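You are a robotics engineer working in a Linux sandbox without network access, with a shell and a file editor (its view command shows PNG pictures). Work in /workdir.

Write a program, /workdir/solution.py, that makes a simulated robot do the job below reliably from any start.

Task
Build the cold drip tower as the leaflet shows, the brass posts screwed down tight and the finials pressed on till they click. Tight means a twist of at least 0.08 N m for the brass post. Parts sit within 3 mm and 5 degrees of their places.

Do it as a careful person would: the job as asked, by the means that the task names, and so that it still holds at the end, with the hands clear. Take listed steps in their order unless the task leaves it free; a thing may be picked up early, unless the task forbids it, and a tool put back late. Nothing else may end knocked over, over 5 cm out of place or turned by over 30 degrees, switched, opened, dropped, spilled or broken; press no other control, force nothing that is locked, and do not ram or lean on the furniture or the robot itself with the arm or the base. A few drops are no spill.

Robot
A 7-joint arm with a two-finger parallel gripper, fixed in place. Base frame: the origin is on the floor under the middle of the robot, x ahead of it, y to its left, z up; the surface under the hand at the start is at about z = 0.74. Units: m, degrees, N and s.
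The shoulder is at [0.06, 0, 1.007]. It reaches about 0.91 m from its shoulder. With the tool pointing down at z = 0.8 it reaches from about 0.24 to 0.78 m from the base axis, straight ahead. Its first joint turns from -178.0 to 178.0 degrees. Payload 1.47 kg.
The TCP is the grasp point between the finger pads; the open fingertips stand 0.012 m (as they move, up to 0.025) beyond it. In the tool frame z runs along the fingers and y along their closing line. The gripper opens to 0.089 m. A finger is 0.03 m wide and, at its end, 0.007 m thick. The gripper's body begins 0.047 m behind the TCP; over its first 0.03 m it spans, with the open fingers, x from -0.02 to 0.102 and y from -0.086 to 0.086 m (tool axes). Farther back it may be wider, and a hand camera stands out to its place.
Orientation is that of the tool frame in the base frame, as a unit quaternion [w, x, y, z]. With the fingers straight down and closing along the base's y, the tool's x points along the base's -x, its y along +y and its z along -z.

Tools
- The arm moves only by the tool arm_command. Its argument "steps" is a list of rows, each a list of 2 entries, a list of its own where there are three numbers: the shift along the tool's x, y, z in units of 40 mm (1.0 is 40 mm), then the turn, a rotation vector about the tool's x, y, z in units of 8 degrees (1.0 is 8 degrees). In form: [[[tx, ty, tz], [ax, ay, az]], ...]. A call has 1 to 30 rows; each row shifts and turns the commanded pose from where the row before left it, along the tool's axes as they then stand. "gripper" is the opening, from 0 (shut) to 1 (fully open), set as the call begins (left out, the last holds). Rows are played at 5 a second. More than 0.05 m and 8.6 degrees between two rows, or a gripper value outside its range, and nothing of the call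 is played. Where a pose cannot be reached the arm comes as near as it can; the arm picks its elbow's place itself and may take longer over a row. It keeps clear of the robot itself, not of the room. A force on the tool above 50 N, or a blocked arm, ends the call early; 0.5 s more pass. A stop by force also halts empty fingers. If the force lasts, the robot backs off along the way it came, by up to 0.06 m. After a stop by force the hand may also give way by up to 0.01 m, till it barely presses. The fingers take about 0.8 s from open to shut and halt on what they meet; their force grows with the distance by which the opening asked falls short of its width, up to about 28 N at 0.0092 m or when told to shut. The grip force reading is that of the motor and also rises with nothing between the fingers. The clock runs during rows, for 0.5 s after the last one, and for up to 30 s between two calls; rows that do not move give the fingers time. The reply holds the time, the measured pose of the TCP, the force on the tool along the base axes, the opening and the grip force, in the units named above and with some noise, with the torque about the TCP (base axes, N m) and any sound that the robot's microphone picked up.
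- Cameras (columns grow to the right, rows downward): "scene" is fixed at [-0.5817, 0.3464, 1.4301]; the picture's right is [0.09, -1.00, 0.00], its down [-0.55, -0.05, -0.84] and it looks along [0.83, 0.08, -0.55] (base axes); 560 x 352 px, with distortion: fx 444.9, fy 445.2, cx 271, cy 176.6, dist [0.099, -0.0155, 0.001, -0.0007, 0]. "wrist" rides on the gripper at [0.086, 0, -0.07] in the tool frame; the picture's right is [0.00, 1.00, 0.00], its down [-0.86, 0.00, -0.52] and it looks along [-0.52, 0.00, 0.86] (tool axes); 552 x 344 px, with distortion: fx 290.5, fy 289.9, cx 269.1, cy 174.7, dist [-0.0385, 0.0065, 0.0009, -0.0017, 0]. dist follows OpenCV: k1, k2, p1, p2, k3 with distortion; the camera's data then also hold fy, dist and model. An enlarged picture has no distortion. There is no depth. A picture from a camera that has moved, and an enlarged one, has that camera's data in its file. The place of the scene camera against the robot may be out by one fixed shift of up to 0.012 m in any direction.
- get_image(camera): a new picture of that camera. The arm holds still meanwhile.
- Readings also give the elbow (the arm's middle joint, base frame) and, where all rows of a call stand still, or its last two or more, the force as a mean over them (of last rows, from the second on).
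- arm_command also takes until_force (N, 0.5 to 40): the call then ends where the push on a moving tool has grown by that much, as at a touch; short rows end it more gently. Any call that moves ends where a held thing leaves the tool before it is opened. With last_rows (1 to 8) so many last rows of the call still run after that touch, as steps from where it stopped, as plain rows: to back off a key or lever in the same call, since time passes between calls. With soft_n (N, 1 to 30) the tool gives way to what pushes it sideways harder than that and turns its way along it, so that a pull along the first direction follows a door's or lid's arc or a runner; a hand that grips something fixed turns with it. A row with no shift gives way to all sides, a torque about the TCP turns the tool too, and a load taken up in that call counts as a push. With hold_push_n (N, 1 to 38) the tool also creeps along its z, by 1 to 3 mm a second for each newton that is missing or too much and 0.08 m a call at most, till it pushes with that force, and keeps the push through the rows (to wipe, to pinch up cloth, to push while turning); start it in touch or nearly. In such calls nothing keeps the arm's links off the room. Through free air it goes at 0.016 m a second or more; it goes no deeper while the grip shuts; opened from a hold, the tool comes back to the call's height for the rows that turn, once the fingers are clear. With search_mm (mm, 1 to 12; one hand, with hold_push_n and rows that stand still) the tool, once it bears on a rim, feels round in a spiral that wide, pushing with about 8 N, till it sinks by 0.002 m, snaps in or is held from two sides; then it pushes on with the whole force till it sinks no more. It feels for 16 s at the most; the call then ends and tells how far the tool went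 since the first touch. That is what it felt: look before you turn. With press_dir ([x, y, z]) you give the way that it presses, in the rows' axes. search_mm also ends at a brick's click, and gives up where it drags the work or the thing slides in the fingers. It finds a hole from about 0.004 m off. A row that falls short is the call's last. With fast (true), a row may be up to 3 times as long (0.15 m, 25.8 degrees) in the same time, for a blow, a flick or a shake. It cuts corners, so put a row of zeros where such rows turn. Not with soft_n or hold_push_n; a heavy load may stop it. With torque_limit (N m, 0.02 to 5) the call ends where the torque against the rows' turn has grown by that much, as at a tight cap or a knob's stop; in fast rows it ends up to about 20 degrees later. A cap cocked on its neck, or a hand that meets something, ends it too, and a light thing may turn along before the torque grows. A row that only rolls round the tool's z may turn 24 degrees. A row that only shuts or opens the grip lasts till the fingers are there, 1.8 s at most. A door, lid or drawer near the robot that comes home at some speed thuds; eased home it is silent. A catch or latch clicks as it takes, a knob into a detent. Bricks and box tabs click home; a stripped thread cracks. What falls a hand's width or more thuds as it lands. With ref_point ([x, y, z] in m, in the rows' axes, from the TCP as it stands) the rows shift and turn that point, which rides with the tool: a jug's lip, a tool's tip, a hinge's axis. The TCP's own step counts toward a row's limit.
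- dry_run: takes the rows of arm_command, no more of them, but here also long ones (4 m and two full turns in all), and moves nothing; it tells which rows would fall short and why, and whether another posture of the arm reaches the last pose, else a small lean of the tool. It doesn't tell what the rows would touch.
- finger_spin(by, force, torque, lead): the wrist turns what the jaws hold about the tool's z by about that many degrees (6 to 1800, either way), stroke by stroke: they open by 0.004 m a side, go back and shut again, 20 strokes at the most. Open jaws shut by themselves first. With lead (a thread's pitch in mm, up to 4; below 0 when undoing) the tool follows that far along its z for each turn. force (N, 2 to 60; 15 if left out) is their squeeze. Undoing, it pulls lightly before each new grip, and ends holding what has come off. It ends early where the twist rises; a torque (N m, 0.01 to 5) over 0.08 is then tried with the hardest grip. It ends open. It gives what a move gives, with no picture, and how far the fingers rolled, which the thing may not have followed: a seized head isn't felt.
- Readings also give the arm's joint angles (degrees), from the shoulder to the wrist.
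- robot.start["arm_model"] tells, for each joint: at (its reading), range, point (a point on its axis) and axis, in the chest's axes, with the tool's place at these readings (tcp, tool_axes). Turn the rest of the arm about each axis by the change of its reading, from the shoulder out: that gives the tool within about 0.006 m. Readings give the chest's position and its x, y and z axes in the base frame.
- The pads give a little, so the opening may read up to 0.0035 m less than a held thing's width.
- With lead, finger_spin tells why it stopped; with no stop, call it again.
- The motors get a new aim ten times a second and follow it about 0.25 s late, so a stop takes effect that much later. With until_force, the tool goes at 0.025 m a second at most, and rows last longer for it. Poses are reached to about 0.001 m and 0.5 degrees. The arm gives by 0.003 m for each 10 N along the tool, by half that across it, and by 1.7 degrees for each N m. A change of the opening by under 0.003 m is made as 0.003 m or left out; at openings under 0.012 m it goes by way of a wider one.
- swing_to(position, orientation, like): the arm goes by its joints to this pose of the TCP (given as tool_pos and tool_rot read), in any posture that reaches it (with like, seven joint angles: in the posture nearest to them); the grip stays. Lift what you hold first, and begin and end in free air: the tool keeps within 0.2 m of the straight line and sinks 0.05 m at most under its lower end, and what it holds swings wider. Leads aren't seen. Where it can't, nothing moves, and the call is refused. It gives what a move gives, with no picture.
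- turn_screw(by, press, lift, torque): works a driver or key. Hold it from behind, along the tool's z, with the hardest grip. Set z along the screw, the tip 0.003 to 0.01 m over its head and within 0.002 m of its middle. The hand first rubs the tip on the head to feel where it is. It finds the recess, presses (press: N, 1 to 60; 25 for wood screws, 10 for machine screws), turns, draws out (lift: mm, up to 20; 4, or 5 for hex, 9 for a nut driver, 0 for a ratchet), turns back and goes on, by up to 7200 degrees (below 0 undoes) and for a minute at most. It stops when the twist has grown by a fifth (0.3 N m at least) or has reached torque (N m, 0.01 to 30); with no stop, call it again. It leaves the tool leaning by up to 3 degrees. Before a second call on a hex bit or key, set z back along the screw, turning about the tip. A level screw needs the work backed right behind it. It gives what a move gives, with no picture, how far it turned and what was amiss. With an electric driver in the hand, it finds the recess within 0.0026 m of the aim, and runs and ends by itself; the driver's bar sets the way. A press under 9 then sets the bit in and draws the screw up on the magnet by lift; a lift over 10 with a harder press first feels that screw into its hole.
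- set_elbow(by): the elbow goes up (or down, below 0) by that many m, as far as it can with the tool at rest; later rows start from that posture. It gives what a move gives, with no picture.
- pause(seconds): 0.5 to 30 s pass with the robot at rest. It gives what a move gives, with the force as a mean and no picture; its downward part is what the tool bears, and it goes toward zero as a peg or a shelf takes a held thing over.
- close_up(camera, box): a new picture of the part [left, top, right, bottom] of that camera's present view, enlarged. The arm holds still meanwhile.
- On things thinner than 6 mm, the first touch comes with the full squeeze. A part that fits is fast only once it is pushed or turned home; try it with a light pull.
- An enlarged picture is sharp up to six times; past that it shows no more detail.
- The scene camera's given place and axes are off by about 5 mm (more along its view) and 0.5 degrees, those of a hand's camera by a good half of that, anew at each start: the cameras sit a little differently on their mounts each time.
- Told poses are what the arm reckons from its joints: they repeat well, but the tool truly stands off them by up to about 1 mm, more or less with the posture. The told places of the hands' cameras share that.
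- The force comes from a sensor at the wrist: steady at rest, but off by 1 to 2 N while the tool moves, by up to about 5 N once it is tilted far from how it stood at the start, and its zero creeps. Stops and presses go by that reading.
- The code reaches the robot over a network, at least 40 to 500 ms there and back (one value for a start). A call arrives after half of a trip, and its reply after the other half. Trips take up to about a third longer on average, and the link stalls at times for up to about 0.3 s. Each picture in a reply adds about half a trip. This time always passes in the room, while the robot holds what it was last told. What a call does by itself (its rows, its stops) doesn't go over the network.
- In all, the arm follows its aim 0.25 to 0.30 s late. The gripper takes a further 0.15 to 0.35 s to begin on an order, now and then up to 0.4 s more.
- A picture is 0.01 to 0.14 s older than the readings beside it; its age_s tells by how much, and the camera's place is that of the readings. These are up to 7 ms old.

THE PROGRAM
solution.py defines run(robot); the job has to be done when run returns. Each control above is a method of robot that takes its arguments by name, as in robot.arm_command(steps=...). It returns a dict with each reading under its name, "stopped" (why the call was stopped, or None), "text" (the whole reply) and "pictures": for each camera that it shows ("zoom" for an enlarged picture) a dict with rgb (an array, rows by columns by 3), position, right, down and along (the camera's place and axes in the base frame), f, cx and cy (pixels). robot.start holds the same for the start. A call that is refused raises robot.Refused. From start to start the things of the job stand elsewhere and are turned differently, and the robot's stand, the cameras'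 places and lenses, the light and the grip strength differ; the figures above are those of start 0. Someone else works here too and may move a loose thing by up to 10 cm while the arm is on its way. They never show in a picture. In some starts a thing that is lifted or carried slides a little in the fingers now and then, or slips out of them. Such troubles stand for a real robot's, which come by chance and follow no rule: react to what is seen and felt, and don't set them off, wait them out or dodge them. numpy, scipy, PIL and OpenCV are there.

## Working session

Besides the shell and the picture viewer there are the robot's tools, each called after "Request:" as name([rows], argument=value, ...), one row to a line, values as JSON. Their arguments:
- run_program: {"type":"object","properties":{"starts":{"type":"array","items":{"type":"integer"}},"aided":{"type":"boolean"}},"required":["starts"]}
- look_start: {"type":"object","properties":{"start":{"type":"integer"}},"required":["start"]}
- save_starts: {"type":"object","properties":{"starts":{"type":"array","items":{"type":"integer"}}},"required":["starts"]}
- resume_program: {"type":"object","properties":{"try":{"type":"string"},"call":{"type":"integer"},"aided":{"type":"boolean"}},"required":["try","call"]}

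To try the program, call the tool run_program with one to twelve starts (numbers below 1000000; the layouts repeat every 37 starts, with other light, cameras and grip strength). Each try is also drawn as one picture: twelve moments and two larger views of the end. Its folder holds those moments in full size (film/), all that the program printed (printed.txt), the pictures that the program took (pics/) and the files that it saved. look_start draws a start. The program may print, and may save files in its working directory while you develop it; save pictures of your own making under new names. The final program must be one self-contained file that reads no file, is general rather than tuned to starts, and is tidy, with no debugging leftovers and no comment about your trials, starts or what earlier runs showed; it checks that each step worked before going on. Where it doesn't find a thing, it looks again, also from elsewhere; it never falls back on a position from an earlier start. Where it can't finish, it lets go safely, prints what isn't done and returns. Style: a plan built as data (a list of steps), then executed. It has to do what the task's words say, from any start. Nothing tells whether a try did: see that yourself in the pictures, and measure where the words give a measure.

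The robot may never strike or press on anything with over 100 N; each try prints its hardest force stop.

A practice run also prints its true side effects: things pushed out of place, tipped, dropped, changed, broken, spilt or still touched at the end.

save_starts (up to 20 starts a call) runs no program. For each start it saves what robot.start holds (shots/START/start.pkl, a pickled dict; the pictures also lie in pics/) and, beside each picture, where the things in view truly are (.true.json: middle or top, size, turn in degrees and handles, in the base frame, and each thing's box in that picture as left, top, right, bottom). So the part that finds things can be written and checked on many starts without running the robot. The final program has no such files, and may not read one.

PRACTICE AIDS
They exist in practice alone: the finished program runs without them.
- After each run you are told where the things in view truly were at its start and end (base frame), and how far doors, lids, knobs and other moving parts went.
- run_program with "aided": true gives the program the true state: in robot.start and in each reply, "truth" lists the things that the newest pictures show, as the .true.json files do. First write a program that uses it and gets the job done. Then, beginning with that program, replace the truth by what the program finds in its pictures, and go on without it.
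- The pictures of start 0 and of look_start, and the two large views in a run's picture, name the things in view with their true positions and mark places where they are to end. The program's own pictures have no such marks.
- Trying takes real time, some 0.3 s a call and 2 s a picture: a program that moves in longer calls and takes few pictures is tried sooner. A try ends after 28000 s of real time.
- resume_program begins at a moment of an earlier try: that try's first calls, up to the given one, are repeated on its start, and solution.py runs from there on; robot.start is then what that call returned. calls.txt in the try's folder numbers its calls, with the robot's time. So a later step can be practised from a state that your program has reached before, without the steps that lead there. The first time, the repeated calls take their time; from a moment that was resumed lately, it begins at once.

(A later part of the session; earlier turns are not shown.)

```bash
cd /workdir && cat src/b_vision.py src/c_search.py
```

```text
# ---------------------------------------------------------------- the hand

FINGER = np.array([(0, 0), (8, 0), (8, -19), (13, -19), (14, -36), (24, -40), (34, -55), (34, -75), (0, -75)]) * MM
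FINGER_HALF_WIDTH = 0.016
WIDEST = 0.089


def fingertip(opening):
    """How far the fingertips stand beyond the TCP: they swing on links of 55 mm."""
    return np.sqrt(0.055 ** 2 - (opening / 2 - 0.0089) ** 2) - 0.0294


def finger_sections(opening, outline, count):
    """Sections through both fingers, in the tool frame."""
    y, z = (outline + [opening / 2, fingertip(opening)]).T
    return np.array([np.column_stack([x + 0 * y, side * y, z]) for side in (-1, 1)
                     for x in np.linspace(-FINGER_HALF_WIDTH, FINGER_HALF_WIDTH, count)])


# ---------------------------------------------------------------- pictures

class View:
    """An undistorted picture of the wrist camera; `mount` corrects the camera's told place."""

    def __init__(self, picture, tool, opening, mount):
        self.rgb = np.uint8(picture["rgb"])
        self.f, self.centre = picture["f"], np.array([picture["cx"], picture["cy"]])
        self.told, self.mount = camera_pose(picture), mount
        self.pose = self.told @ mount
        self.fields = {}
        blocked = np.ones(self.rgb.shape[:2], np.uint8)
        blocked[3:-3, 3:-3] = 0
        grown = FINGER + 0.001 * np.sign(FINGER - [0.004, -0.01])
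        for section in carry(tool, finger_sections(opening, grown, 17)):
            cv2.fillPoly(blocked, [np.int32(self.project(section))], 1)
        self.open = cv2.dilate(blocked, np.ones((5, 5))) == 0

    @property
    def eye(self):
        return self.pose[:3, 3]

    def project(self, points):
        local = (points - self.eye) @ self.pose[:3, :3]
        return local[..., :2] / local[..., 2:].clip(0.01) * self.f + self.centre

    def across(self, points, ways):
        """Vectors in the picture, square to the edges that run through these points and as long as they look."""
        return (self.project(points + MM * ways) - self.project(points))[:, ::-1] * [1, -1]

    def pixel_size(self, point):
        return max(0.01, (point - self.eye) @ self.pose[:3, 2]) / self.f

    def shows(self, points):
        return lookup(self.open, self.project(points))

    def edge_field(self, scale):
        """Per pixel: the doubled direction of its edge, as long as the edge is clear, and whether it is in sight."""
        if scale not in self.fields:
            small = cv2.resize(np.float32(self.rgb), None, fx=1 / scale, fy=1 / scale, interpolation=cv2.INTER_AREA)
            small = cv2.GaussianBlur(np.sqrt(small + 20), (0, 0), 0.7)
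            small -= 0.6 * small.mean(2, keepdims=True)
            gx, gy = (cv2.Sobel(small, -1, *order, scale=0.125) for order in ((1, 0), (0, 1)))
            xx, yy, xy = (cv2.GaussianBlur((a * b).sum(2), (0, 0), 0.7) for a, b in ((gx, gx), (gy, gy), (gx, gy)))
            energy = xx + yy + 4 * np.percentile(xx + yy, 30) + 0.0015
            sight = cv2.resize(np.float32(self.open), small.shape[1::-1], interpolation=cv2.INTER_AREA) > 0.99
            self.fields[scale] = np.int8(np.round(100 * np.dstack([xx - yy, 2 * xy, energy]) * (sight / energy)[..., None]))
        return self.fields[scale]

    def without(self, things):
        """The same view with the pixels of these things out of sight."""
        view, free = copy(self), np.uint8(self.open)
        for thing in things:
            if self.shows(thing.skin).any():
                cv2.fillConvexPoly(free, cv2.convexHull(np.int32(self.project(thing.skin) + 0.5)), 0)
        view.open = cv2.erode(free, np.ones((3, 3))) > 0
        return view

    @cached_property
    def soft(self):
        """The picture at half its size."""
        return cv2.pyrDown(self.rgb)


def colour(rgb):
    """The logarithms of green over red, of green over blue, and of green."""
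    logs = np.log(rgb + np.float32(4))
    return logs[..., 1:2] - logs[..., [0, 2, 1]] * np.float32([1, 1, 0])


def camera_pose(picture):
    pose = shift(picture["position"])
    pose[:3, :3] = Rotation.from_matrix(np.column_stack([picture[k] for k in ("right", "down", "along")])).as_matrix()
    return pose


def lookup(image, pixels):
    column, row = ((pixels[..., i] + 0.5).astype(np.int32).clip(0, image.shape[1 - i] - 1) for i in (0, 1))
    return image[row, column]


def stitched(whole, tiles):
    """The whole picture at twice its size, with the detail of the enlarged tiles."""
    sharp = dict(whole, f=2 * whole["f"], cx=2 * whole["cx"], cy=2 * whole["cy"])
    size = 2 * np.array(whole["rgb"].shape[1::-1])

    def laid(picture, image):
        scale = sharp["f"] / picture["f"]
        onto = [[scale, 0, sharp["cx"] - scale * picture["cx"]], [0, scale, sharp["cy"] - scale * picture["cy"]]]
        return cv2.warpAffine(np.float32(image), np.array(onto), size, flags=cv2.INTER_CUBIC)

    coarse = laid(whole, whole["rgb"])
    total, weights = 0.01 * coarse, 0.01
    for tile in tiles:
        inner = np.pad(np.ones(np.array(tile["rgb"].shape[:2]) - 6, np.uint8), 3)
        weight = laid(tile, cv2.distanceTransform(inner, cv2.DIST_C, 3).clip(0, 30))[..., None].clip(0)
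        detail = laid(tile, tile["rgb"])
        total = total + weight * detail * (coarse * weight).sum((0, 1)) / (detail * weight).sum((0, 1))
        weights = weights + weight
    return dict(sharp, rgb=(total / weights + 0.5).clip(0, 255))


# ---------------------------------------------------------------- matching models to pictures

def hidden(points, eye, blockers):
    rays, behind = unit(eye - points), np.zeros(len(points), bool)
    for blocker in blockers:
        reach = blocker.shape.size / 2
        nearest = ((blocker.middle - points) * rays).sum(1)
        near = (norm(points + nearest[:, None] * rays - blocker.middle) < reach) & (nearest > -reach) & ~behind
        if near.any():
            steps = (nearest[near, None] + spaced(-reach, reach, max(0.0025, reach / 25))).clip(0)
            depths = blocker.distance(points[near, None] + steps[..., None] * rays[near, None], with_glass=False)
            behind[near] = depths.min(1) < -0.0001
    return behind


def contour(thing, eye, blockers=(), most=400):
    """Points on the edges that the thing shows to the eye, and the edges' runs; those within its outline count less."""
    shape, axes = thing.shape, thing.pose[:3, :3]
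    toward = (eye - thing.pose[:3, 3]) @ axes - shape.points
    first, second = (np.einsum("ij,ij->i", normals, toward) > 0 for normals in shape.normals)
    drawn = np.flatnonzero((first != second) | (shape.sharp & first))
    drawn = drawn[::len(drawn) // most + 1]
    lifted = carry(thing.pose, shape.points[drawn] + 0.0006 * shape.outward[drawn])
    seen = ~hidden(lifted, eye, [thing, *(other for other in blockers if other is not thing)])
    drawn, lifted = drawn[seen], lifted[seen]
    inner = (first & second)[drawn] | hidden(lifted, 2 * lifted - eye, [thing])
    return carry(thing.pose, shape.points[drawn]), shape.ways[drawn] @ axes.T * np.where(inner, 0.25, 1)[:, None]


def agreement(thing, views, blockers=(), offsets=np.zeros((1, 3)), slack=0.001, fewest=0.3):
    """For each shift of the thing: how well the pictures show its edges, from 0 (by chance) to 1.

    With less of it in sight than `fewest` whole contours, the value falls off.
    """
    total, sight = np.zeros((2, len(offsets)))
    for view in views:
        if not view.shows(thing.skin[::10]).any():
            continue
        points, ways = contour(thing, view.eye, blockers, 400 if len(offsets) < 30 else 130)
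        if len(points) < 8:
            continue
        across, pixels = view.across(points, ways), view.project(points + offsets[:, None])
        (nx, ny), weights = unit(across).T, norm(across) / norm(across).sum() * lookup(view.open, pixels)
        scale = 2 ** (round(2 * np.log2(max(1, slack / view.pixel_size(thing.middle)))) / 2)
        doubled_x, doubled_y, clear = np.moveaxis(lookup(view.edge_field(scale), (pixels + 0.5) / scale - 0.5), -1, 0)
        total += (weights * (doubled_x * (nx * nx - ny * ny) + doubled_y * (2 * nx * ny))).sum(1) / 100
        sight += (weights * clear).sum(1) / 100
    return total / np.maximum(sight, fewest)


def nearest_edges(view, pixels, across, reach):
    """How far along `across` the likeliest edge lies from each pixel, and how clear it is."""
    steps = np.arange(-int(2 * reach) - 4, int(2 * reach) + 5) / 2
    line = np.float32(pixels[:, None] + steps[:, None] * across[:, None])
    side = np.float32(across[:, None, ::-1] * [1, -1])
    colours = np.mean([cv2.remap(view.rgb, line + k * side, None, cv2.INTER_CUBIC) for k in range(-2, 3)], axis=0)
    colours = cv2.GaussianBlur(colours, (5, 1), 1.0)
    slope = norm(colours[:, 2:] - colours[:, :-2])
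    before, middle, after = slope[:, :-2], slope[:, 1:-1], slope[:, 2:]
    places = steps[2:-2] + (before - after) / np.minimum(before - 2 * middle + after, -1e-6) / 4
    clear = np.where((middle >= before) & (middle > after), middle ** 2 / (middle ** 2 + 50), 0)
    best = np.argmax(clear * np.exp(-2 * (places.clip(-99, 99) / reach) ** 2), axis=1)
    rows = np.arange(len(best))
    return places[rows, best].clip(-reach, reach), clear[rows, best]


def screw(values):
    return shift(values[:3]) @ turn(np.degrees(values[3:]))


def freedom(shifts, turns):
    """Spreads of a pose: along three axes in mm, about them in degrees."""
    return np.r_[np.multiply(shifts, MM), np.radians(turns)] + 1e-9


RIGID = freedom((0, 0, 0), (0, 0, 0))


def fit(things, views, spread, blockers=(), axes=np.eye(3), reaches=(3, 2, 1.3, 0.8, 0.6), mount_spread=RIGID):
    """Moves the things as one body onto the pictures' edges. Returns what the camera's mount is off by."""
    spreads, moved, mount = np.r_[spread, mount_spread], np.zeros(12), np.eye(4)
    for reach in reaches:
        frame = shift(np.mean([thing.middle for thing in things], axis=0))
        frame[:3, :3] = axes
        slopes, gaps, weights = [np.zeros((0, 12))], [[]], [[]]
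        for view, thing in product(views, things):
            points, ways = contour(thing, view.eye, [*blockers, *things])
            shown = view.shows(points)
            if shown.sum() < 5:
                continue
            points, across = points[shown], unit(view.across(points[shown], ways[shown]))
            pixels, size = view.project(points), view.pixel_size(thing.middle)
            span = max(1.5, reach * MM / size)
            gap, clear = nearest_edges(view, pixels, across, span)
            normal = np.column_stack([across, -(across * (pixels - view.centre)).sum(1) / view.f])
            pull = normal @ view.pose[:3, :3].T * (view.f / ((points - view.eye) @ view.pose[:3, 2]))[:, None]
            slopes.append(np.hstack([pull @ axes, np.cross(points - frame[:3, 3], pull) @ axes,
                                     -pull @ view.pose[:3, :3], -np.cross(points - view.eye, pull) @ view.pose[:3, :3]]))
            gaps.append(gap)
            weights.append(clear / (1 + (2.5 * gap / span) ** 2) / (1 + (0.0008 / size) ** 2))
        slope, gap, weight = np.vstack(slopes) * spreads, np.concatenate(gaps), np.concatenate(weights)
        step = np.linalg.solve(slope.T * weight @ slope + np.eye(12), slope.T * weight @ gap - moved / spreads) * spreads
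        moved += step
        for thing in things:
            thing.pose = frame @ screw(step[:6]) @ inverse(frame) @ thing.pose
        mount = mount @ screw(step[6:])
        for view in views:
            view.pose = view.pose @ screw(step[6:])
    return mount


# ---------------------------------------------------------------- finding things

# How many there are of each kind, in the order of the search; its colour against the table's; how much that varies.
Kind = namedtuple("Kind", "count colour spread")
KINDS = {
    "base": Kind(1, (-0.39, 0.02, -0.37), 1.2),
    "leaflet": Kind(1, (-0.19, -0.05, 0.41), 1.0),
    "rack": Kind(1, (-0.31, 0.17, 0.23), 1.0),
    "walnut yoke": Kind(1, (-0.38, 0.02, -0.33), 1.0),
    "maple yoke": Kind(1, (-0.29, 0.15, 0.33), 1.0),
    "spreader": Kind(1, (-0.12, -0.15, 0.48), 0.8),
    "flask": Kind(1, (-0.47, 0.41, -0.57), 1.3),
    "cup": Kind(1, (-0.34, 0.24, -0.14), 1.2),
    "lid": Kind(1, (-0.45, 0.15, -0.58), 1.5),
    "water cylinder": Kind(1, (-0.12, 0.08, -0.36), 1.6),
    "sieve": Kind(1, (-0.15, -0.13, -0.15), 1.3),
    "brew cylinder": Kind(1, (-0.03, -0.06, -0.12), 1.0),
    "black post": Kind(3, (-0.28, 0.11, -1.05), 1.2),
    "brass post": Kind(3, (-0.55, 0.89, -0.22), 1.7),
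    "valve": Kind(1, (-0.40, 0.68, -0.11), 1.8),
    "finial": Kind(3, (-0.39, 0.71, -0.19), 1.6),
}
USUAL_TILTS = {"finial": [84, 0], "valve": [0, 60]}
SUPPORTS = {"rack": 0.012, "base": 0.024}
LEVEL = freedom((2, 2, 0), (0, 0, 4))
LYING = freedom((2, 2, 0.7), (3, 3, 5))
SEEN, FAINT, GONE = 0.5, 0.4, 0.12


def grid(low, high, step, height=TABLE):
    xs, ys = (spaced(a, b, step * 1.0001) for a, b in zip(low, high))
    return np.stack(np.meshgrid(xs, ys, height, indexing="ij"), -1).reshape(-1, 3)


def overlap(first, second, depth=0.004):
    apart = norm(first.middle - second.middle)
    if apart > (first.shape.size + second.shape.size) / 2:
        return False
    return apart < 0.012 or min(first.distance(second.skin).min(), second.distance(first.skin).min()) < -depth


def in_sight(thing, views, blockers):
    """How many times over the views would show the thing."""
    probes = carry(thing.pose, thing.shape.core)
    return sum((view.shows(probes) & ~hidden(probes, view.eye, blockers)).mean() for view in views)


def settle(thing, views, known, reach, fewest):
    """Fits a loose thing to the views, a lying one also end for end; returns how well it then agrees."""
    views = [view for view in views if view.shows(thing.skin[::10]).any()]
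    lying = abs(thing.pose[2, 2]) < 0.999
    rivals = [Thing(thing.kind, shift(thing.middle) @ turn(Z, yaw) @ shift(-thing.middle) @ thing.pose)
              for yaw in (0, 180)[:1 + lying]]
    for rival in rivals:
        fit([rival], views, (LYING if lying else LEVEL) * np.clip(len(views), 1, 2), known, reaches=np.geomspace(reach, 0.8, 7))
    values = [agreement(rival, views, known, fewest=fewest)[0] for rival in rivals]
    thing.pose = rivals[np.argmax(values)].pose
    return max(values)


class Tabletop:
    """The green top as a set of pictures shows it."""

    def __init__(self, views):
        samples = colour(np.vstack([view.rgb[view.open][::200] for view in views]))
        self.colour = np.median(samples[samples[:, 0] > np.percentile(samples[:, 0], 80)], axis=0)
        for _ in range(3):
            self.colour = np.median(samples[self.green(samples)], axis=0)
        spots = grid((-0.4, -1), (1.1, 1), 0.01)
        mask = np.uint8(self.bare(spots, views)).reshape(150, 200)
        _, labels, stats, _ = cv2.connectedComponentsWithStats(cv2.morphologyEx(mask, cv2.MORPH_OPEN, np.ones((3, 3))))
        top = labels.ravel() == 1 + stats[1:, cv2.CC_STAT_AREA].argmax()
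        self.corners = cv2.boxPoints(cv2.minAreaRect(np.float32(spots[top, :2])))

    def green(self, colours):
        return norm((colours - self.colour) / [0.09, 0.22, 2]) < 1

    def bare(self, spots, views):
        """Whether most of the views that show each spot see the top there."""
        return 0 < sum(view.shows(spots) * (2 * self.green(colour(lookup(view.soft, view.project(spots) / 2))) - 1)
                       for view in views)

    def inset(self, spots):
        """How far the spots lie within the top's edge."""
        inward = unit(np.roll(self.corners, -1, axis=0) - self.corners)
        return np.min([(spots[..., :2] - corner) @ way for corner, way in zip(self.corners, inward)], axis=0)


class Search:
    """Looks through pictures for one kind of thing, resting on the table, the rack or the base."""

    def __init__(self, kind, views, top, known):
        self.kind, self.shape, self.top, self.known = kind, SHAPES[kind], top, known
        opaque = [thing for thing in known if not thing.shape.period and not thing.kind.endswith("cylinder")]
        self.views = views = [view.without(opaque) for view in views]
        self.slack = np.clip(min(self.shape.size / 25, self.shape.radius / 4), 0.002, 0.013)
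        self.fewest = min(1.2, 0.6 * len(views))
        self.share = 0.38 / KINDS[kind].spread
        self.masks = {view: view.open[::2, ::2] * (2 * np.int8(self.coloured(view.soft)) - 1) for view in views}

    def coloured(self, rgb):
        """Which pixels have the kind's colour; glaring ones have lost much of theirs."""
        _, usual, spread = KINDS[self.kind]
        glare = np.interp(rgb.max(-1), (180, 250), (0, 1))
        return norm((colour(rgb) - self.top.colour - usual) / [0.13, 0.25, 0.7]) < spread + 1.3 * glare

    def find(self, centre, radius, tilts, count, least):
        """Up to `count` things within the radius of the centre, the best matches first."""
        leads = [lead for spots in self.patches(centre, radius) for tilt in tilts for lead in self.leads(spots, tilt)]
        leads.sort(key=lambda lead: -lead[0])
        matches, found = [], []
        while leads and len(matches) < 6 + 6 * count:
            near = 0.6 * self.shape.radius + 0.005
            same = [thing for _, thing in leads if norm(thing.middle - leads[0][1].middle) < near]
            leads = [lead for lead in leads if lead[1] not in same]
            if not any(overlap(same[0], other, 0.008) for other in self.known if other.kind not in SUPPORTS):
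                matches += [(settle(thing, self.views, self.known, 1.5 * self.slack / MM, self.fewest), thing)
                            for thing in same[:3]]
        self.matches = sorted(matches, key=lambda match: -match[0])
        for value, thing in self.matches:
            if value > least and len(found) < count and not any(overlap(thing, other) for other in self.known + found):
                found.append(thing)
        return found

    def patches(self, centre, radius):
        """The places to try, in sets so small that a thing looks alike all over each."""
        side = 40 * self.slack
        for middle in grid(centre[:2] - radius, centre[:2] + radius, side):
            spots = middle + grid([-side / 2] * 2, [side / 2] * 2, 1.5 * self.slack, 0)
            spots = spots[(norm(spots[:, :2] - centre[:2]) < radius) & (self.top.inset(spots) > -0.005)]
            for thing in self.known:
                if thing.kind in SUPPORTS:
                    spots[thing.distance(spots + 0.006 * Z) < 0, 2] = thing.pose[2, 3] + SUPPORTS[thing.kind]
                elif len(spots) and norm(thing.middle - middle) < thing.shape.size + side:
                    spots = spots[thing.distance(spots + 0.006 * Z) > 0.004]
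            if len(spots):
                yield spots

    def alike(self, spots, probes, views):
        """Those of the spots at which enough of the probes in sight have the kind's colour."""
        found = np.array([lookup(self.masks[view], view.project(spots[:, None] + probes) / 2) for view in views])
        like, unlike = ((found == value).sum((0, 2)) for value in (1, -1))
        return spots[(like > 0.6 * len(probes) * self.share) & (like > self.share * (like + unlike))]

    def leads(self, spots, tilt):
        """Pairs of rough agreement and thing."""
        views = [view for view in self.views if view.shows(np.vstack([spots, spots + self.shape.height * Z])).any()]
        rest, yaws = self.shape.resting(tilt), self.shape.yaws(tilt, np.degrees(4 * self.slack / self.shape.size))
        if views and tilt and len(yaws) > 1:
            spots = self.alike(spots, carry(rest, self.shape.height / 2 * Z + 0.004 * np.eye(3)), views)
        for yaw in yaws if views and len(spots) else ():
            pose = turn(Z, yaw) @ rest
            here = self.alike(spots, carry(pose, self.shape.core), views)
            if not len(here):
                continue
            middle = here.mean(0)
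            values = agreement(Thing(self.kind, shift(middle) @ pose), views, (), here - middle, self.slack, self.fewest)
            for _ in range(3):
                best = values.argmax()
                if values[best] > 0.2:
                    yield values[best], Thing(self.kind, shift(here[best]) @ pose)
                values[norm(here - here[best]) < 2 * self.shape.radius] = 0
```

```bash
cd /workdir && cat src/d_motion.py src/e_holds.py
```

```text
# ---------------------------------------------------------------- the arm and the room round it

class Trouble(Exception):
    """Something did not go as meant; the step may be tried again."""


class Arm:
    """The arm's kinematics, for postures with the elbow up and the joints well within their ranges."""
    LOWEST = np.array([-170, -55, 0, 24, -110, 12, -180])
    HIGHEST = np.array([170, 100, 0, 158, 110, 155, 180])
    ROLL_LIMIT = 162

    def __init__(self, start):
        model, chest = start["arm_model"], np.array(start["chest axes"]).T
        self.at = np.array(model["at"])
        self.points = np.array(model["point"]) @ chest.T + start["chest position"]
        self.axes = unit(np.array(model["axis"]) @ chest.T)
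        self.tcp = chest @ model["tcp"] + start["chest position"]
        self.tool_axes = Rotation.from_matrix(chest @ np.array(model["tool_axes"]).T).as_matrix()
        self.foot = np.r_[self.points[0, :2], TABLE]

    def forward(self, joints):
        """For each set of joint angles: the tool's pose, a point on each joint's axis, and those axes."""
        rotation, offset = np.tile(np.eye(3), (len(joints), 1, 1)), np.zeros((len(joints), 3))
        points, axes = [], []
        for point, axis, change in zip(self.points, self.axes, np.radians(joints - self.at).T[..., None, None]):
            points.append(rotation @ point + offset)
            axes.append(rotation @ axis)
            skew = np.cross(np.eye(3), axis)
            rotation = rotation @ (np.eye(3) + np.sin(change) * skew + (1 - np.cos(change)) * (skew @ skew))
            offset = points[-1] - rotation @ point
        tools = np.tile(np.eye(4), (len(joints), 1, 1))
        tools[:, :3, :3], tools[:, :3, 3] = rotation @ self.tool_axes, rotation @ self.tcp + offset
        return tools, np.stack(points, 1), np.stack(axes, 1)

    def solve(self, tools):
        """Joint angles for the tool's poses, and whether they reach them (whatever the last joint's range)."""
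        place, way, used = tools[:, :3, 3], tools[:, :3, 2], [0, 1, 3, 4, 5]
        wrist = place - 0.2 * way - self.foot
        joints = np.tile([0.0, 15, 0, 100, 0, 65, 0], (len(tools), 1))
        joints[:, 0] = np.degrees(np.arctan2(wrist[:, 1], wrist[:, 0]))
        for _ in range(16):
            now, points, axes = self.forward(joints)
            error = np.hstack([place - now[:, :3, 3], 0.3 * (way - now[:, :3, 2])])
            if np.abs(error).max(initial=0) < 1e-4:
                break
            slope = np.concatenate([np.cross(axes, now[:, None, :3, 3] - points),
                                    0.3 * np.cross(axes, now[:, None, :3, 2])], 2)[:, used]
            step = np.linalg.solve(slope @ slope.transpose(0, 2, 1) + 1e-4 * np.eye(5), slope @ error[..., None])
            joints[:, used] += np.degrees(step / np.maximum(1, np.abs(step).max(1, keepdims=True) / 0.4))[..., 0]
            joints = joints.clip(self.LOWEST, self.HIGHEST)
        along_x, along_y, _ = np.einsum("nij,ni->jn", now[:, :3, :3], tools[:, :3, 0])
        joints[:, 6] = np.degrees(np.arctan2(along_y, along_x))
        return joints, norm(error) < 0.001

    def forearm(self, joints):
        """Balls (x, y, z, radius) that fill the forearm and the wrist."""
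        _, points, axes = self.forward(joints)
        centres = [points[:, 4] - back * axes[:, 4] for back in np.arange(0.05, 0.36, 0.05)]
        centres += [points[:, 5] + side * axes[:, 5] for side in (-0.035, 0.035)]
        return np.dstack([np.stack(centres, 1), np.full((len(joints), len(centres)), 0.065)])


def hand_balls(opening):
    """Balls (x, y, z, radius) that fill the hand, in the tool frame."""
    rim = [(0, -40), (0, -32), (0, -24), (0, -16), (0, -8), (0, 0), (3.5, 0), (7.2, 0), (8, -7), (8, -14), (13, -19),
           (13, -27), (14, -36)]
    pads = finger_sections(opening, np.array(rim) * MM, 5).reshape(-1, 3)
    half, tip = opening / 2 / MM, fingertip(opening) / MM
    quarter = [(6, half + 13, tip - 48, 13), (6, half + 22, tip - 60, 13), (0, 38 + 0.72 * half, -68, 19),
               (10, 8, -59, 14), (10, 25, -59, 14), (10, 42, -59, 14), (0, 25, -85, 33), (0, 15, -120, 42)]
    balls = [(x * a, y * b, z, r) for x, y, z, r in quarter for a in (-1, 1) for b in (-1, 1)]
    balls += [(0, 0, -160, 48), (0, 0, -200, 52), (0, 0, -245, 56), (0, 0, -280, 50), (62, 0, -98, 16)]
    balls += [(x, y, z, r) for x, z, r in ((88, -78, 25), (-47, -82, 21), (-47, -108, 21)) for y in (-7, 7)]
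    return np.vstack([np.pad(pads, ((0, 0), (0, 1))), np.unique(balls, axis=0) * MM])


def gaps(arm, tools, balls, obstacles):
    """For each pose of the tool: its joint angles, whether it is reached, and the gaps to the table and obstacles."""
    joints, reached = arm.solve(tools)
    forearm = arm.forearm(joints)
    centres = np.hstack([carry(tools, balls[:, :3]), forearm[..., :3]])
    radii = np.hstack([np.tile(balls[:, 3], (len(tools), 1)), forearm[..., 3]])
    columns = [(centres[..., 2] - radii).min(1) - TABLE]
    for obstacle in [Thing("robot", shift(arm.foot)), *obstacles]:
        distances = norm(centres - obstacle.middle) - obstacle.shape.size / 2 - radii
        near = distances < 0.04
        distances[near] = obstacle.distance(centres[near]) - radii[near]
        columns.append(distances.min(1))
    return joints, reached, np.column_stack(columns)


def paced(path, stride):
    """Poses along a path, one row apart, closer together at its ends."""
    path = np.array(path)
    rotations = Rotation.from_matrix(path[:, :3, :3])
    turned = np.degrees((rotations[:-1].inv() * rotations[1:]).magnitude())
    marks = np.r_[0, np.cumsum(np.maximum(norm(np.diff(path[:, :3, 3], axis=0)) / stride, turned / 8) + 1e-6)]
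    sizes = np.r_[0.5, np.ones(int(marks[-1])), 0.5] if marks[-1] > 0.3 else np.ones(1)
    at = (np.cumsum(sizes) / sizes.sum() * marks[-1]).clip(0, marks[-1])
    poses = np.array([shift([np.interp(mark, marks, path[:, i, 3]) for i in range(3)]) for mark in at])
    poses[:, :3, :3] = Slerp(marks, rotations)(at).as_matrix()
    return list(poses)


def route(arm, start, joints, goal, balls, obstacles, floor):
    """Three legs (up, across, down) that keep clear of the obstacles, with the joints turning evenly; or None."""
    (last,), (reached,) = arm.solve(goal[None])
    if not reached or abs(last[6]) > arm.ROLL_LIMIT + 8:
        return None
    path = arm.forward(np.linspace(joints, last, 3 + int(np.abs(last - joints) @ [9, 9, 3, 9, 4, 4, 2] / 20)))[0]
    path[0], path[-1] = start, goal
    needed = path[:, 2, 3].copy()
    for _ in range(24):
        _, reached, gap = gaps(arm, path, balls, obstacles)
        short = np.maximum(floor - gap[:, 0], 0.02 * (gap[:, 2:] < 0.02).any(1))
        if short.max() < 0.001:
            clear = reached[1:].all() and gap[1:, 1].min() > 0
            return [[start, path[0]], path, [path[-1], goal]] if clear else None
        needed = np.where(short > 0, path[:, 2, 3] + short, needed)
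        arch = np.minimum(np.maximum.accumulate(needed), np.maximum.accumulate(needed[::-1])[::-1])
        path[:, 2, 3] = np.maximum(needed, uniform_filter1d(maximum_filter1d(arch, 3), 3))
    return None


class Hand:
    """The robot's controls and its latest readings."""
    STILL = [[0, 0, 0], [0, 0, 0]]

    def __init__(self, robot):
        self.robot, self.reading = robot, robot.start
        self.arm = Arm(robot.start)
        self.lens = robot.start["pictures"]["wrist"]
        self.camera = inverse(self.tool) @ camera_pose(self.lens)
        self.mount, self.asked = np.eye(4), None

    def call(self, control, **arguments):
        try:
            reply = getattr(self.robot, control)(**arguments)
        except self.robot.Refused as refusal:
            raise Trouble(f"{control} was refused: {refusal}") from None
        self.reading = {**self.reading, **reply}
        self.calls = getattr(self, 'calls', 0) + 1  #DEV
        if 'heard' in reply['text']: log('   HEARD', reply.get('heard'), control)  #DEV
        return reply

    @property
    def tool(self):
        pose = shift(self.reading["tool_pos"])
        pose[:3, :3] = Rotation.from_quat(self.reading["tool_rot"], scalar_first=True).as_matrix()
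        return pose

    @property
    def opening(self):
        return self.reading["opening"]

    @property
    def joints(self):
        return np.array(self.reading["joint angles"])

    def rows(self, poses):
        return [[((after[:3, 3] - before[:3, 3]) @ before[:3, :3] / 0.04).tolist(),
                 (rotation_vector(before, after) / 8).tolist()] for before, after in zip([self.tool, *poses], poses)]

    def follow(self, legs, stride=0.045, **options):
        """Plays the legs and waits for the arm to settle; stops at the first call that ends early."""
        rows = self.rows([pose for leg in legs for pose in paced(leg, stride)]) + [self.STILL] * 2
        for first in range(0, len(rows), 30):
            reply = self.call("arm_command", steps=rows[first:first + 30], **options)
            if reply["stopped"]:
                break
        return reply

    def grip(self, opening):
        if opening != self.asked:
            self.call("arm_command", steps=[self.STILL] * 4, gripper=min(1.0, opening / WIDEST))
            self.asked = opening

    def raise_elbow(self):
        elbow = self.arm.forward(self.arm.solve(self.tool[None])[0])[1][0, 3]
        if norm(elbow - self.reading["elbow"]) > 0.035:
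            self.call("set_elbow", by=0.3)

    def picture(self, middle=(0.5, 0.5), share=1.0):
        """An undistorted picture of that share of the wrist camera's view."""
        size = np.array(self.lens["rgb"].shape[1::-1]) - 1
        share = np.clip(share, 1 / 6, 1)
        low = np.clip(np.subtract(middle, share / 2), 0, 1 - share)
        box = [int(edge) for edge in np.r_[low * size, (low + share) * size]]
        return self.call("close_up", camera="wrist", box=box)["pictures"]["zoom"]

    def view(self, things, margin=0.012):
        """A view enlarged on the things."""
        camera = self.tool @ self.camera
        local = (np.vstack([thing.skin for thing in things]) - camera[:3, 3]) @ camera[:3, :3]
        corners = np.vstack([(local[:, :2] + side) / local[:, 2:].clip(0.02) for side in (-margin, margin)])
        pixels = corners * self.lens["f"] + [self.lens["cx"], self.lens["cy"]]
        shares = (pixels / self.lens["rgb"].shape[1::-1]).clip(0, 1)
        picture = self.picture((shares.min(0) + shares.max(0)) / 2, np.ptp(shares, axis=0).max())
        return View(picture, self.tool, self.opening, self.mount)

    def wide_view(self):
        """All that the camera sees, in double detail."""
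        whole, tiles = self.picture(), [self.picture(corner, 0.53) for corner in product((0, 1), (0, 1))]
        return View(stitched(whole, tiles), self.tool, self.opening, self.mount)

    def looking(self, point, azimuth, slant, distance):
        """The tool's pose that puts the camera that far from the point, looking at it."""
        camera = shift(point) @ turn(Z, azimuth) @ turn(Y, slant) @ shift(distance * Z) @ turn(unit(X - Y), 180)
        return camera @ inverse(self.camera)


# ---------------------------------------------------------------- choosing how to hold a part

# A grip, in mm: where on the part the fingers close (along the frame's y), the width there, how far the
# fingertips pass that place, how much wider they open, and what it costs to choose it.
Grip = namedtuple("Grip", "frame width bite spare cost", defaults=[11, 0])


def at(height, out=0):
    return shift(np.array([out, 0, height]) * MM)


YOKE_GRIPS = [Grip(at(7, 47), 26, 4), Grip(at(7, 47) @ turn(Z, 180), 26, 4)]
GRIPS = {
    "brass post": [Grip(at(73), 18, 10)],
    "black post": [Grip(at(90), 18, 10)],
    "walnut yoke": YOKE_GRIPS,
    "maple yoke": YOKE_GRIPS,
    "flask": [Grip(at(67.5), 39.4, 4.5), Grip(at(36), 56, 10, cost=0.5)],
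    "brew cylinder": [Grip(at(56), 53, 11)],
    "sieve": [Grip(at(40), 54, 4)],
    "spreader": [Grip(at(13.5), 48, 4)],
    "finial": [Grip(at(19), 21, 6), Grip(at(14.5) @ turn(X, 90), 29, 4, 8, 2), Grip(at(19), 21, 2, 5.5, 8)],
    "valve": [Grip(at(36), 38, 4.5)],
    "water cylinder": [Grip(at(56), 58, 11)],
    "lid": [Grip(at(21.5), 20, 6), Grip(at(10), 58, 3.5, cost=0.5)],
}
BACK_OFF = 0.07


@dataclass(eq=False)
class Hold:
    """The tool's pose in a part's frame; the opening on the part, and round it."""
    pose: np.ndarray
    width: float
    wide: float
    cost: float = 0

    @classmethod
    def of(cls, grip, lean=0, aside=0):
        width, bite = grip.width * MM, grip.bite * MM * max(0.7, abs(np.cos(np.radians(lean))))
        pose = grip.frame @ turn(Y, lean) @ turn(X, 180) @ shift([aside * MM, 0, bite - fingertip(width)])
        return cls(pose, width, width + grip.spare * MM, grip.cost + 0.06 * abs(aside))

    @cached_property
    def balls(self):
        return np.vstack([hand_balls(self.width), hand_balls(self.wide)])


@cache
def holds(kind):
    """All holds in which nothing but the pads touches the part."""
    found = []
    for grip, lean, aside in product(GRIPS[kind], range(-180, 180, 15), (0, -10, 10)):
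        hold, balls = Hold.of(grip, lean, aside), hand_balls(grip.width * MM)
        if (SHAPES[kind].distance(carry(hold.pose, balls[:, :3])) - balls[:, 3]).min() > -0.0008:
            found.append(hold)
    return found


def twins(thing):
    """The poses that look like the thing's; for a lying thing, the first has its y axis level."""
    pose = thing.pose
    if not thing.shape.period and abs(pose[2, 2]) < 0.999:
        pose = pose @ turn(Z, np.degrees(np.arctan2(pose[2, 1], pose[2, 0])))
    return np.array([pose @ turn(Z, spin) for spin in range(0, 360, thing.shape.period or 10)])


def shortfall(values, enough):
    return ((1 - values / enough).clip(0) ** 2).sum(-1)


def tilt_cost(tools):
    return (angle(tools[:, :3, 2], -Z) / 35) ** 2


Way = namedtuple("Way", "cost hold source grasp target release")


class Planner:
    """Finds holds that are within reach and clear of all other things, both where a part is and where it goes."""

    def __init__(self, arm, things):
        self.arm, self.things = arm, things
        self.station = cache(self.station)

    def costs(self, tools, hold, thing):
        """The cost of each pose of the tool, with the ways to it and from it; infinite where one is blocked."""
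        obstacles = [other for other in self.things if other is not thing]
        backs = [shift(-share * BACK_OFF * Z) for share in (0.3, 0.65, 1)]
        paths = [tools @ back for back in backs] + [shift(rise * Z) @ tools for rise in (0.015, 0.04, 0.08, 0.14)]
        paths += [shift(rise * Z) @ paths[2] for rise in (0.04, 0.09)]
        costs, free = np.full(len(tools), np.inf), np.arange(len(tools))
        for poses in (tools[None], np.array([tools, *paths])):
            count = len(poses)
            joints, reached, gap = gaps(self.arm, poses[:, free].reshape(-1, 4, 4), hold.balls, obstacles)
            joints, gap = joints.reshape(count, len(free), 7), gap.reshape(count, len(free), -1).min(0)
            room = np.minimum(joints - Arm.LOWEST, Arm.HIGHEST - joints).min(0)
            good = reached.reshape(count, -1).all(0) & (gap.min(1) > 0.0003) & (room[:, 6] > 180 - Arm.ROLL_LIMIT)
            values = (4 * shortfall(gap[:, :1], 0.003) + 3 * shortfall(gap[:, 1:], 0.012)
                      + 2 * shortfall(room[:, [0, 1, 3, 4, 5]], 15) + 0.5 * (joints[0, :, 6] / 160) ** 2)[good]
            free = free[good]
            if not len(free):
                return costs
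        costs[free] = values + tilt_cost(tools[free])
        return costs

    def station(self, thing, hold):
        """The cost and the tool's pose of the best way to have the thing in that hold (None: it is in the hand)."""
        if thing is None:
            return 0, None
        tools = twins(thing) @ hold.pose
        tools = tools[tools[:, 2, 2] < 0.3]
        costs = self.costs(tools, hold, thing) if len(tools) else [np.inf]
        best = np.argmin(costs)
        return costs[best], tools[best] if np.isfinite(costs[best]) else None

    def transfer(self, sources, choice, targets):
        """The best way from one of the sources to one of the targets in one of the holds, or None."""
        def least(things, hold):
            return min(0 if thing is None else tilt_cost(twins(thing) @ hold.pose).min() for thing in things)

        best = Way(np.inf, *[None] * 5)
        bounds = {hold: hold.cost + least(sources, hold) + least(targets, hold) for hold in choice if targets}
        for hold in sorted(bounds, key=bounds.get):
            if bounds[hold] > best.cost:
                break
            target = min(targets, key=lambda thing: self.station(thing, hold)[0])
            cost, release = self.station(target, hold)
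            for source in sources if release is not None else ():
                more, grasp = self.station(source, hold)
                if hold.cost + cost + more < best.cost:
                    best = Way(hold.cost + cost + more, hold, source, grasp, target, release)
        return best if best.hold else None

    def way(self, sources, choice, goal, parkings):
        """The way to the goal, or else to a parking place from which the part can be taken on in another hold."""
        if way := self.transfer(sources, choice, [goal]):
            return way
        choice = [hold for hold in choice if any(self.station(source, hold)[0] < np.inf for source in sources)]
        targets = [goal]
        for _ in range(2):
            places = parkings[:]
            while way := self.transfer(sources, choice, places):
                if self.transfer([way.target], holds(goal.kind), targets):
                    return way
                places.remove(way.target)
            targets = [place for place in parkings if choice and self.transfer([place], holds(goal.kind), [goal])]
        raise Trouble(f"there is no room to take the {goal.kind} to its place")

    def parkings(self, kind, top):
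        """Poses in which a part could rest at the roomiest places of the table."""
        spots = grid(top.corners.min(0), top.corners.max(0), 0.02, TABLE + 0.01)
        room = np.min([2 * top.inset(spots), *(thing.distance(spots) - 0.15 * thing.shape.height
                                               for thing in self.things)], axis=0)
        room = room.clip(None, 0.09) - 0.3 * np.abs(norm(spots - self.arm.foot) - 0.47)
        shape, places = SHAPES[kind], []
        for _ in range(2):
            spot = spots[room.argmax()] - 0.01 * Z
            room[norm(spots - spot) < 0.15] = -1
            places += [Thing(kind, shift(spot) @ turn(Z, yaw) @ shape.resting(tilt))
                       for tilt in shape.stable_tilts[kind == "valve":] for yaw in shape.yaws(tilt, 45)]
        return [place for place in places if not any(overlap(place, thing) for thing in self.things)]
```

```bash
cd /workdir && cat src/f_job.py
```

```text
# ---------------------------------------------------------------- the plan

# Lengths in mm: the height of the part's foot in the finished tower, how far it slides over or into the part
# that it goes onto, and how far it may still stand proud after the step.
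Step = namedtuple("Step", "action kind corner height onto depth proud", defaults=[0])
PLAN = [
    *(step for corner in range(3) for step in (Step("put", "brass post", corner, 24, "base", 13, 8),
                                               Step("screw", "brass post", corner, 24, "base", 13))),
    Step("put", "flask", None, 24, "base", 6),
    Step("put", "walnut yoke", None, 112, "brass post", 23),
    Step("put", "brew cylinder", None, 110, "walnut yoke", 14),
    Step("put", "sieve", None, 144.5, "brew cylinder", 34),
    Step("put", "spreader", None, 179.5, "sieve", 8),
    *(Step("put", "black post", corner, 124, "brass post", 11) for corner in range(3)),
    Step("put", "maple yoke", None, 229, "black post", 23),
    *(step for corner in range(3) for step in (Step("put", "finial", corner, 241, "black post", 11, 5),
                                               Step("press", "finial", corner, 241, "black post", 11))),
    Step("put", "valve", None, 212, "maple yoke", 29),
    Step("put", "water cylinder", None, 251, "valve", 10),
    Step("put", "lid", None, 314, "water cylinder", 5),
]
ATTEMPTS = 7
TIGHT = 0.12
TOUCH = 5

# Rings of views round the robot: radius, azimuths, slant, distance.
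SURVEY = [(0.64, np.linspace(-66, 106, 8), -10, 0.43), (0.25, np.linspace(95, -55, 6), 22, 0.5)]
# Views of the base that show how the camera sits on its mount: azimuth, slant, distance, shift to the side.
CALIBRATION = [(145, 50, 0.3, 0.05), (-145, 8, 0.28, -0.05), (-120, 31, 0.25, 0.07), (-60, 31, 0.35, -0.12),
               (0, 31, 0.25, -0.05), (60, 31, 0.35, 0.12), (120, 31, 0.25, 0)]


def describe(step):
    return f"{step.action} the {step.kind}" + ("" if step.corner is None else f" at corner {step.corner + 1}")


class Blocked(Trouble):
    """The hand can't get there; nothing has moved."""


class Workplace:
    """What stands where and what the hand holds; moves and looks that keep this up to date."""

    def __init__(self, robot):
        self.hand = Hand(robot)
        self.arm = self.hand.arm
        self.things, self.done = [], {}
        self.faults = self.surveys = 0
        self.top = self.held = self.hold = self.doubt = self.refuge = None

    @property
    def base(self):
        for thing in self.things:
            if thing.kind == "base":
                return thing
        raise Trouble("the base isn't found")

    @property
    def tower(self):
        return [self.base, *dict.fromkeys(self.done.values())]

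    def loose(self, kind):
        return [thing for thing in self.things if thing.kind == kind and thing not in self.done.values()]

    def lacking(self, kind):
        return KINDS[kind].count - sum(thing.kind == kind for thing in [*self.things, self.held] if thing)

    def besides(self, *things):
        return [thing for thing in [*self.things, self.held] if thing and thing not in things]

    def forget(self, thing):
        self.things.remove(thing)
        self.done = {step: part for step, part in self.done.items() if part is not thing}

    def bearing(self, point):
        return np.degrees(np.arctan2(*(point - self.arm.foot)[1::-1]))

    def surprise(self, point, words):
        """The trouble to raise when things near the point need a new look."""
        self.doubt = np.r_[point[:2], TABLE]
        return Trouble(words)

    # ---- moving

    def check_grip(self):
        if self.held:
            self.held.pose = self.hand.tool @ inverse(self.hold.pose)
            if self.hand.opening < self.hold.width - 0.007:
                lost, self.held = self.held, None
                raise self.surprise(lost.middle, f"the {lost.kind} slipped out of the fingers")

    def move(self, legs, **options):
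        stopped = self.hand.follow(legs, **options)["stopped"]
        self.check_grip()
        if stopped:
            raise self.surprise(self.hand.tool[:3, 3], f"the arm was stopped ({stopped})")

    def slide(self, goal, stride=0.02):
        """Goes straight to the goal and makes sure that it is there."""
        for enough in (0.0005, 0.0008, 0.002, 0.003):
            miss = max(norm(self.hand.tool[:3, 3] - goal[:3, 3]), 0.001 * norm(rotation_vector(self.hand.tool, goal)))
            if miss < enough:
                return
            if enough > 0.001:
                log('   slide miss', round(miss, 4), self.hand.joints)  #DEV
                self.hand.raise_elbow()
            self.move([[self.hand.tool, goal]], stride=stride)
        raise Trouble("the arm fell short")

    def feel(self, goal, force, stride=0.004):
        """Goes toward the goal till it meets that force; returns how far short of it the tool has stayed."""
        way = unit(goal[:3, 3] - self.hand.tool[:3, 3])
        self.hand.follow([[self.hand.tool, goal]], stride, until_force=force)
        self.check_grip()
        return (goal[:3, 3] - self.hand.tool[:3, 3]) @ way

    def withdraw(self):
        """Goes back the way it came, if the hand is among things."""
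        if self.refuge is not None:
            refuge, self.refuge = self.refuge, None
            self.move([[self.hand.tool, refuge]], stride=0.012)

    def travel(self, goal, opening=0.0):
        """Goes to the goal over all that stands in the way; an empty hand takes that opening."""
        self.withdraw()
        hand, floor = self.hand, 0.16 if self.loose("leaflet") else 0.27
        balls = hand_balls(hand.opening if self.held else opening)
        if self.held:
            load = carry(inverse(self.hold.pose), self.held.shape.skin)
            balls, floor = np.vstack([balls, np.pad(load, ((0, 0), (0, 1)))]), 0.09
        column = np.array([shift(rise * Z) @ goal for rise in (0, 0.03, 0.06)])
        if gaps(self.arm, column, balls, self.things)[2].min() < 0:
            raise Blocked("there is no room for the hand")
        legs = route(self.arm, hand.tool, hand.joints, goal, np.vstack([balls, hand_balls(hand.opening)]),
                     self.things, floor)
        if legs is None:
            raise Blocked("there is no free way for the hand")
        hand.raise_elbow()
        self.move(legs[:2])
        hand.raise_elbow()
        if not self.held:
            hand.grip(opening)
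        self.move([[hand.tool, goal]], stride=0.03)

    # ---- looking

    def wide_view(self):
        view = self.hand.wide_view()
        return view.without([self.held]) if self.held else view

    def views_from(self, choices, take):
        """A view from the first free pose of each choice."""
        views = []
        for poses in choices:
            for pose in poses:
                try:
                    self.travel(pose)
                except Blocked:
                    continue
                views.append(take())
                break
        return views

    def survey(self, offset):
        return self.views_from(
            ([self.hand.looking(self.arm.foot + radius * turn(Z, azimuth)[:3, 0], azimuth, slant, distance + more)
              for more in (0, 0.06, 0.12)]
             for radius, azimuths, slant, distance in SURVEY for azimuth in azimuths + offset), self.wide_view)

    def views_round(self, point, slants, take):
        return self.views_from(
            ([self.hand.looking(point, self.bearing(point) + share * azimuth, slant, distance) @ shift(-0.04 * X)
              for share, slant, distance in product((1, 1.4, 0.5), slants, (0.32, 0.4, 0.48))]
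             for azimuth in (-110, 0, 110)), take)

    def calibrate(self):
        """Finds the camera's true place on the hand, and with it the base's studs."""
        base, hand = self.base, self.hand
        views = self.views_from(
            ([hand.looking(base.middle, self.bearing(base.middle) + azimuth, slant * share, distance) @ shift(side * Y)
              for share in (1, 0.6)] for azimuth, slant, distance, side in CALIBRATION),
            lambda: hand.view([base], 0.02))
        for reaches in ((8, 6, 4, 3, 2), (2, 1.5, 1, 0.8, 0.6)):
            hand.mount = hand.mount @ fit([base], views, freedom((5, 5, 0), (0, 0, 5)), reaches=reaches,
                                          mount_spread=freedom((4, 4, 4), (0.5, 0.5, 0.5)))
            base.pose = max((base.pose @ turn(Z, yaw) for yaw in range(-60, 60, 3)),
                            key=lambda pose: agreement(Thing("base", pose), views)[0])
        log('calibrated', len(views), agreement(base, views), hand.mount[:3, 3] * 1000, rotation_vector(np.eye(4), hand.mount))  #DEV
        if len(views) < 3 or agreement(base, views)[0] < 0.7:
            self.things.remove(base)
            hand.mount = np.eye(4)
            raise Trouble("the base isn't seen clearly")

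    def search(self, kinds, views, centre, radius):
        """Adds the lacking things that the views show: the clear ones first, those that have fallen or lean last."""
        for (least, unusual), kind in product(((0.7, 0), (0.55, 0), (SEEN, 1), (SEEN, 2), (0.45, 0)), kinds):
            tilts = [USUAL_TILTS.get(kind, [0]), SHAPES[kind].stable_tilts, range(12, 180, 12)][unusual]
            if self.lacking(kind) and not (unusual and (SHAPES[kind].period or kind == "cup")):
                search = Search(kind, views, self.top, self.things)
                self.things += search.find(centre, radius, tilts, self.lacking(kind), least)
                log(' search', kind, least, unusual, self.lacking(kind), [round(float(v), 2) for v, _ in search.matches[:6]])  #DEV

    def begin(self):
        for offset in (0, 12, -6):
            views = self.survey(offset)
            self.top, self.things = Tabletop(views), []
            self.search(["base", "leaflet"], views, self.arm.foot, 0.95)
            try:
                self.calibrate()
            except Trouble as trouble:
                print(f"Looking again: {trouble}.")
                continue
            for view in views:
                view.pose = view.told @ self.hand.mount
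            for leaflet in self.loose("leaflet"):
                fit([leaflet], views, LEVEL)
            self.search(KINDS, views, self.arm.foot, 0.95)
            dump('survey', views, self)  #DEV
            return
        raise Trouble("the base isn't found")

    def confirm(self, thing, views):
        """Whether the views show a loose thing about where it was; its pose is brought up to date."""
        trial = copy(thing)
        value = settle(trial, views, self.besides(thing), 4, 0.3)
        log('   confirm', thing.kind, round(value, 2), (trial.middle - thing.middle) * 1000)  #DEV
        if value > FAINT:
            thing.pose = trial.pose
        return value > FAINT

    def follow_tower(self, views):
        """Brings the place of the base, and of all that is built on it, up to date."""
        tower, others = self.tower, self.besides(*self.tower)

        def moved(pose):
            return [Thing(thing.kind, pose @ inverse(tower[0].pose) @ thing.pose) for thing in tower]

        def likeness(pose):
            parts = moved(pose)[:4]
            return (np.mean([agreement(part, views, parts, slack=0.002)[0] for part in parts])
                    - 1e-4 * norm(rotation_vector(tower[0].pose, pose)))

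        trial = moved(tower[0].pose)
        fit(trial, views, LEVEL, others)
        if likeness(trial[0].pose) < SEEN:
            for base in Search("base", views, self.top, others).find(tower[0].middle, 0.15, [0], 1, FAINT):
                trial = moved(max((base.pose @ turn(Z, yaw) for yaw in range(0, 360, 3)), key=likeness))
                fit(trial, views, LEVEL, others)
        log('   tower', round(likeness(trial[0].pose), 2), (trial[0].middle - self.base.middle) * 1000, rotation_vector(self.base.pose, trial[0].pose))  #DEV
        if likeness(trial[0].pose) > SEEN:
            for thing, seen in zip(tower, trial):
                thing.pose = seen.pose

    def check_things(self, views):
        """Forgets the things that the views should show and don't."""
        if in_sight(self.base, views, []) > 1.5:
            self.follow_tower(views)
        for thing in self.besides(self.held, self.base):
            if in_sight(thing, views, self.besides(thing)) > 1.2:
                if thing in self.done.values():
                    there = agreement(thing, views, self.things, slack=0.002)[0] > GONE
                    log('   built', thing.kind, agreement(thing, views, self.things, slack=0.002))  #DEV
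                else:
                    there = self.confirm(thing, views)
                if not there:
                    self.forget(thing)
```

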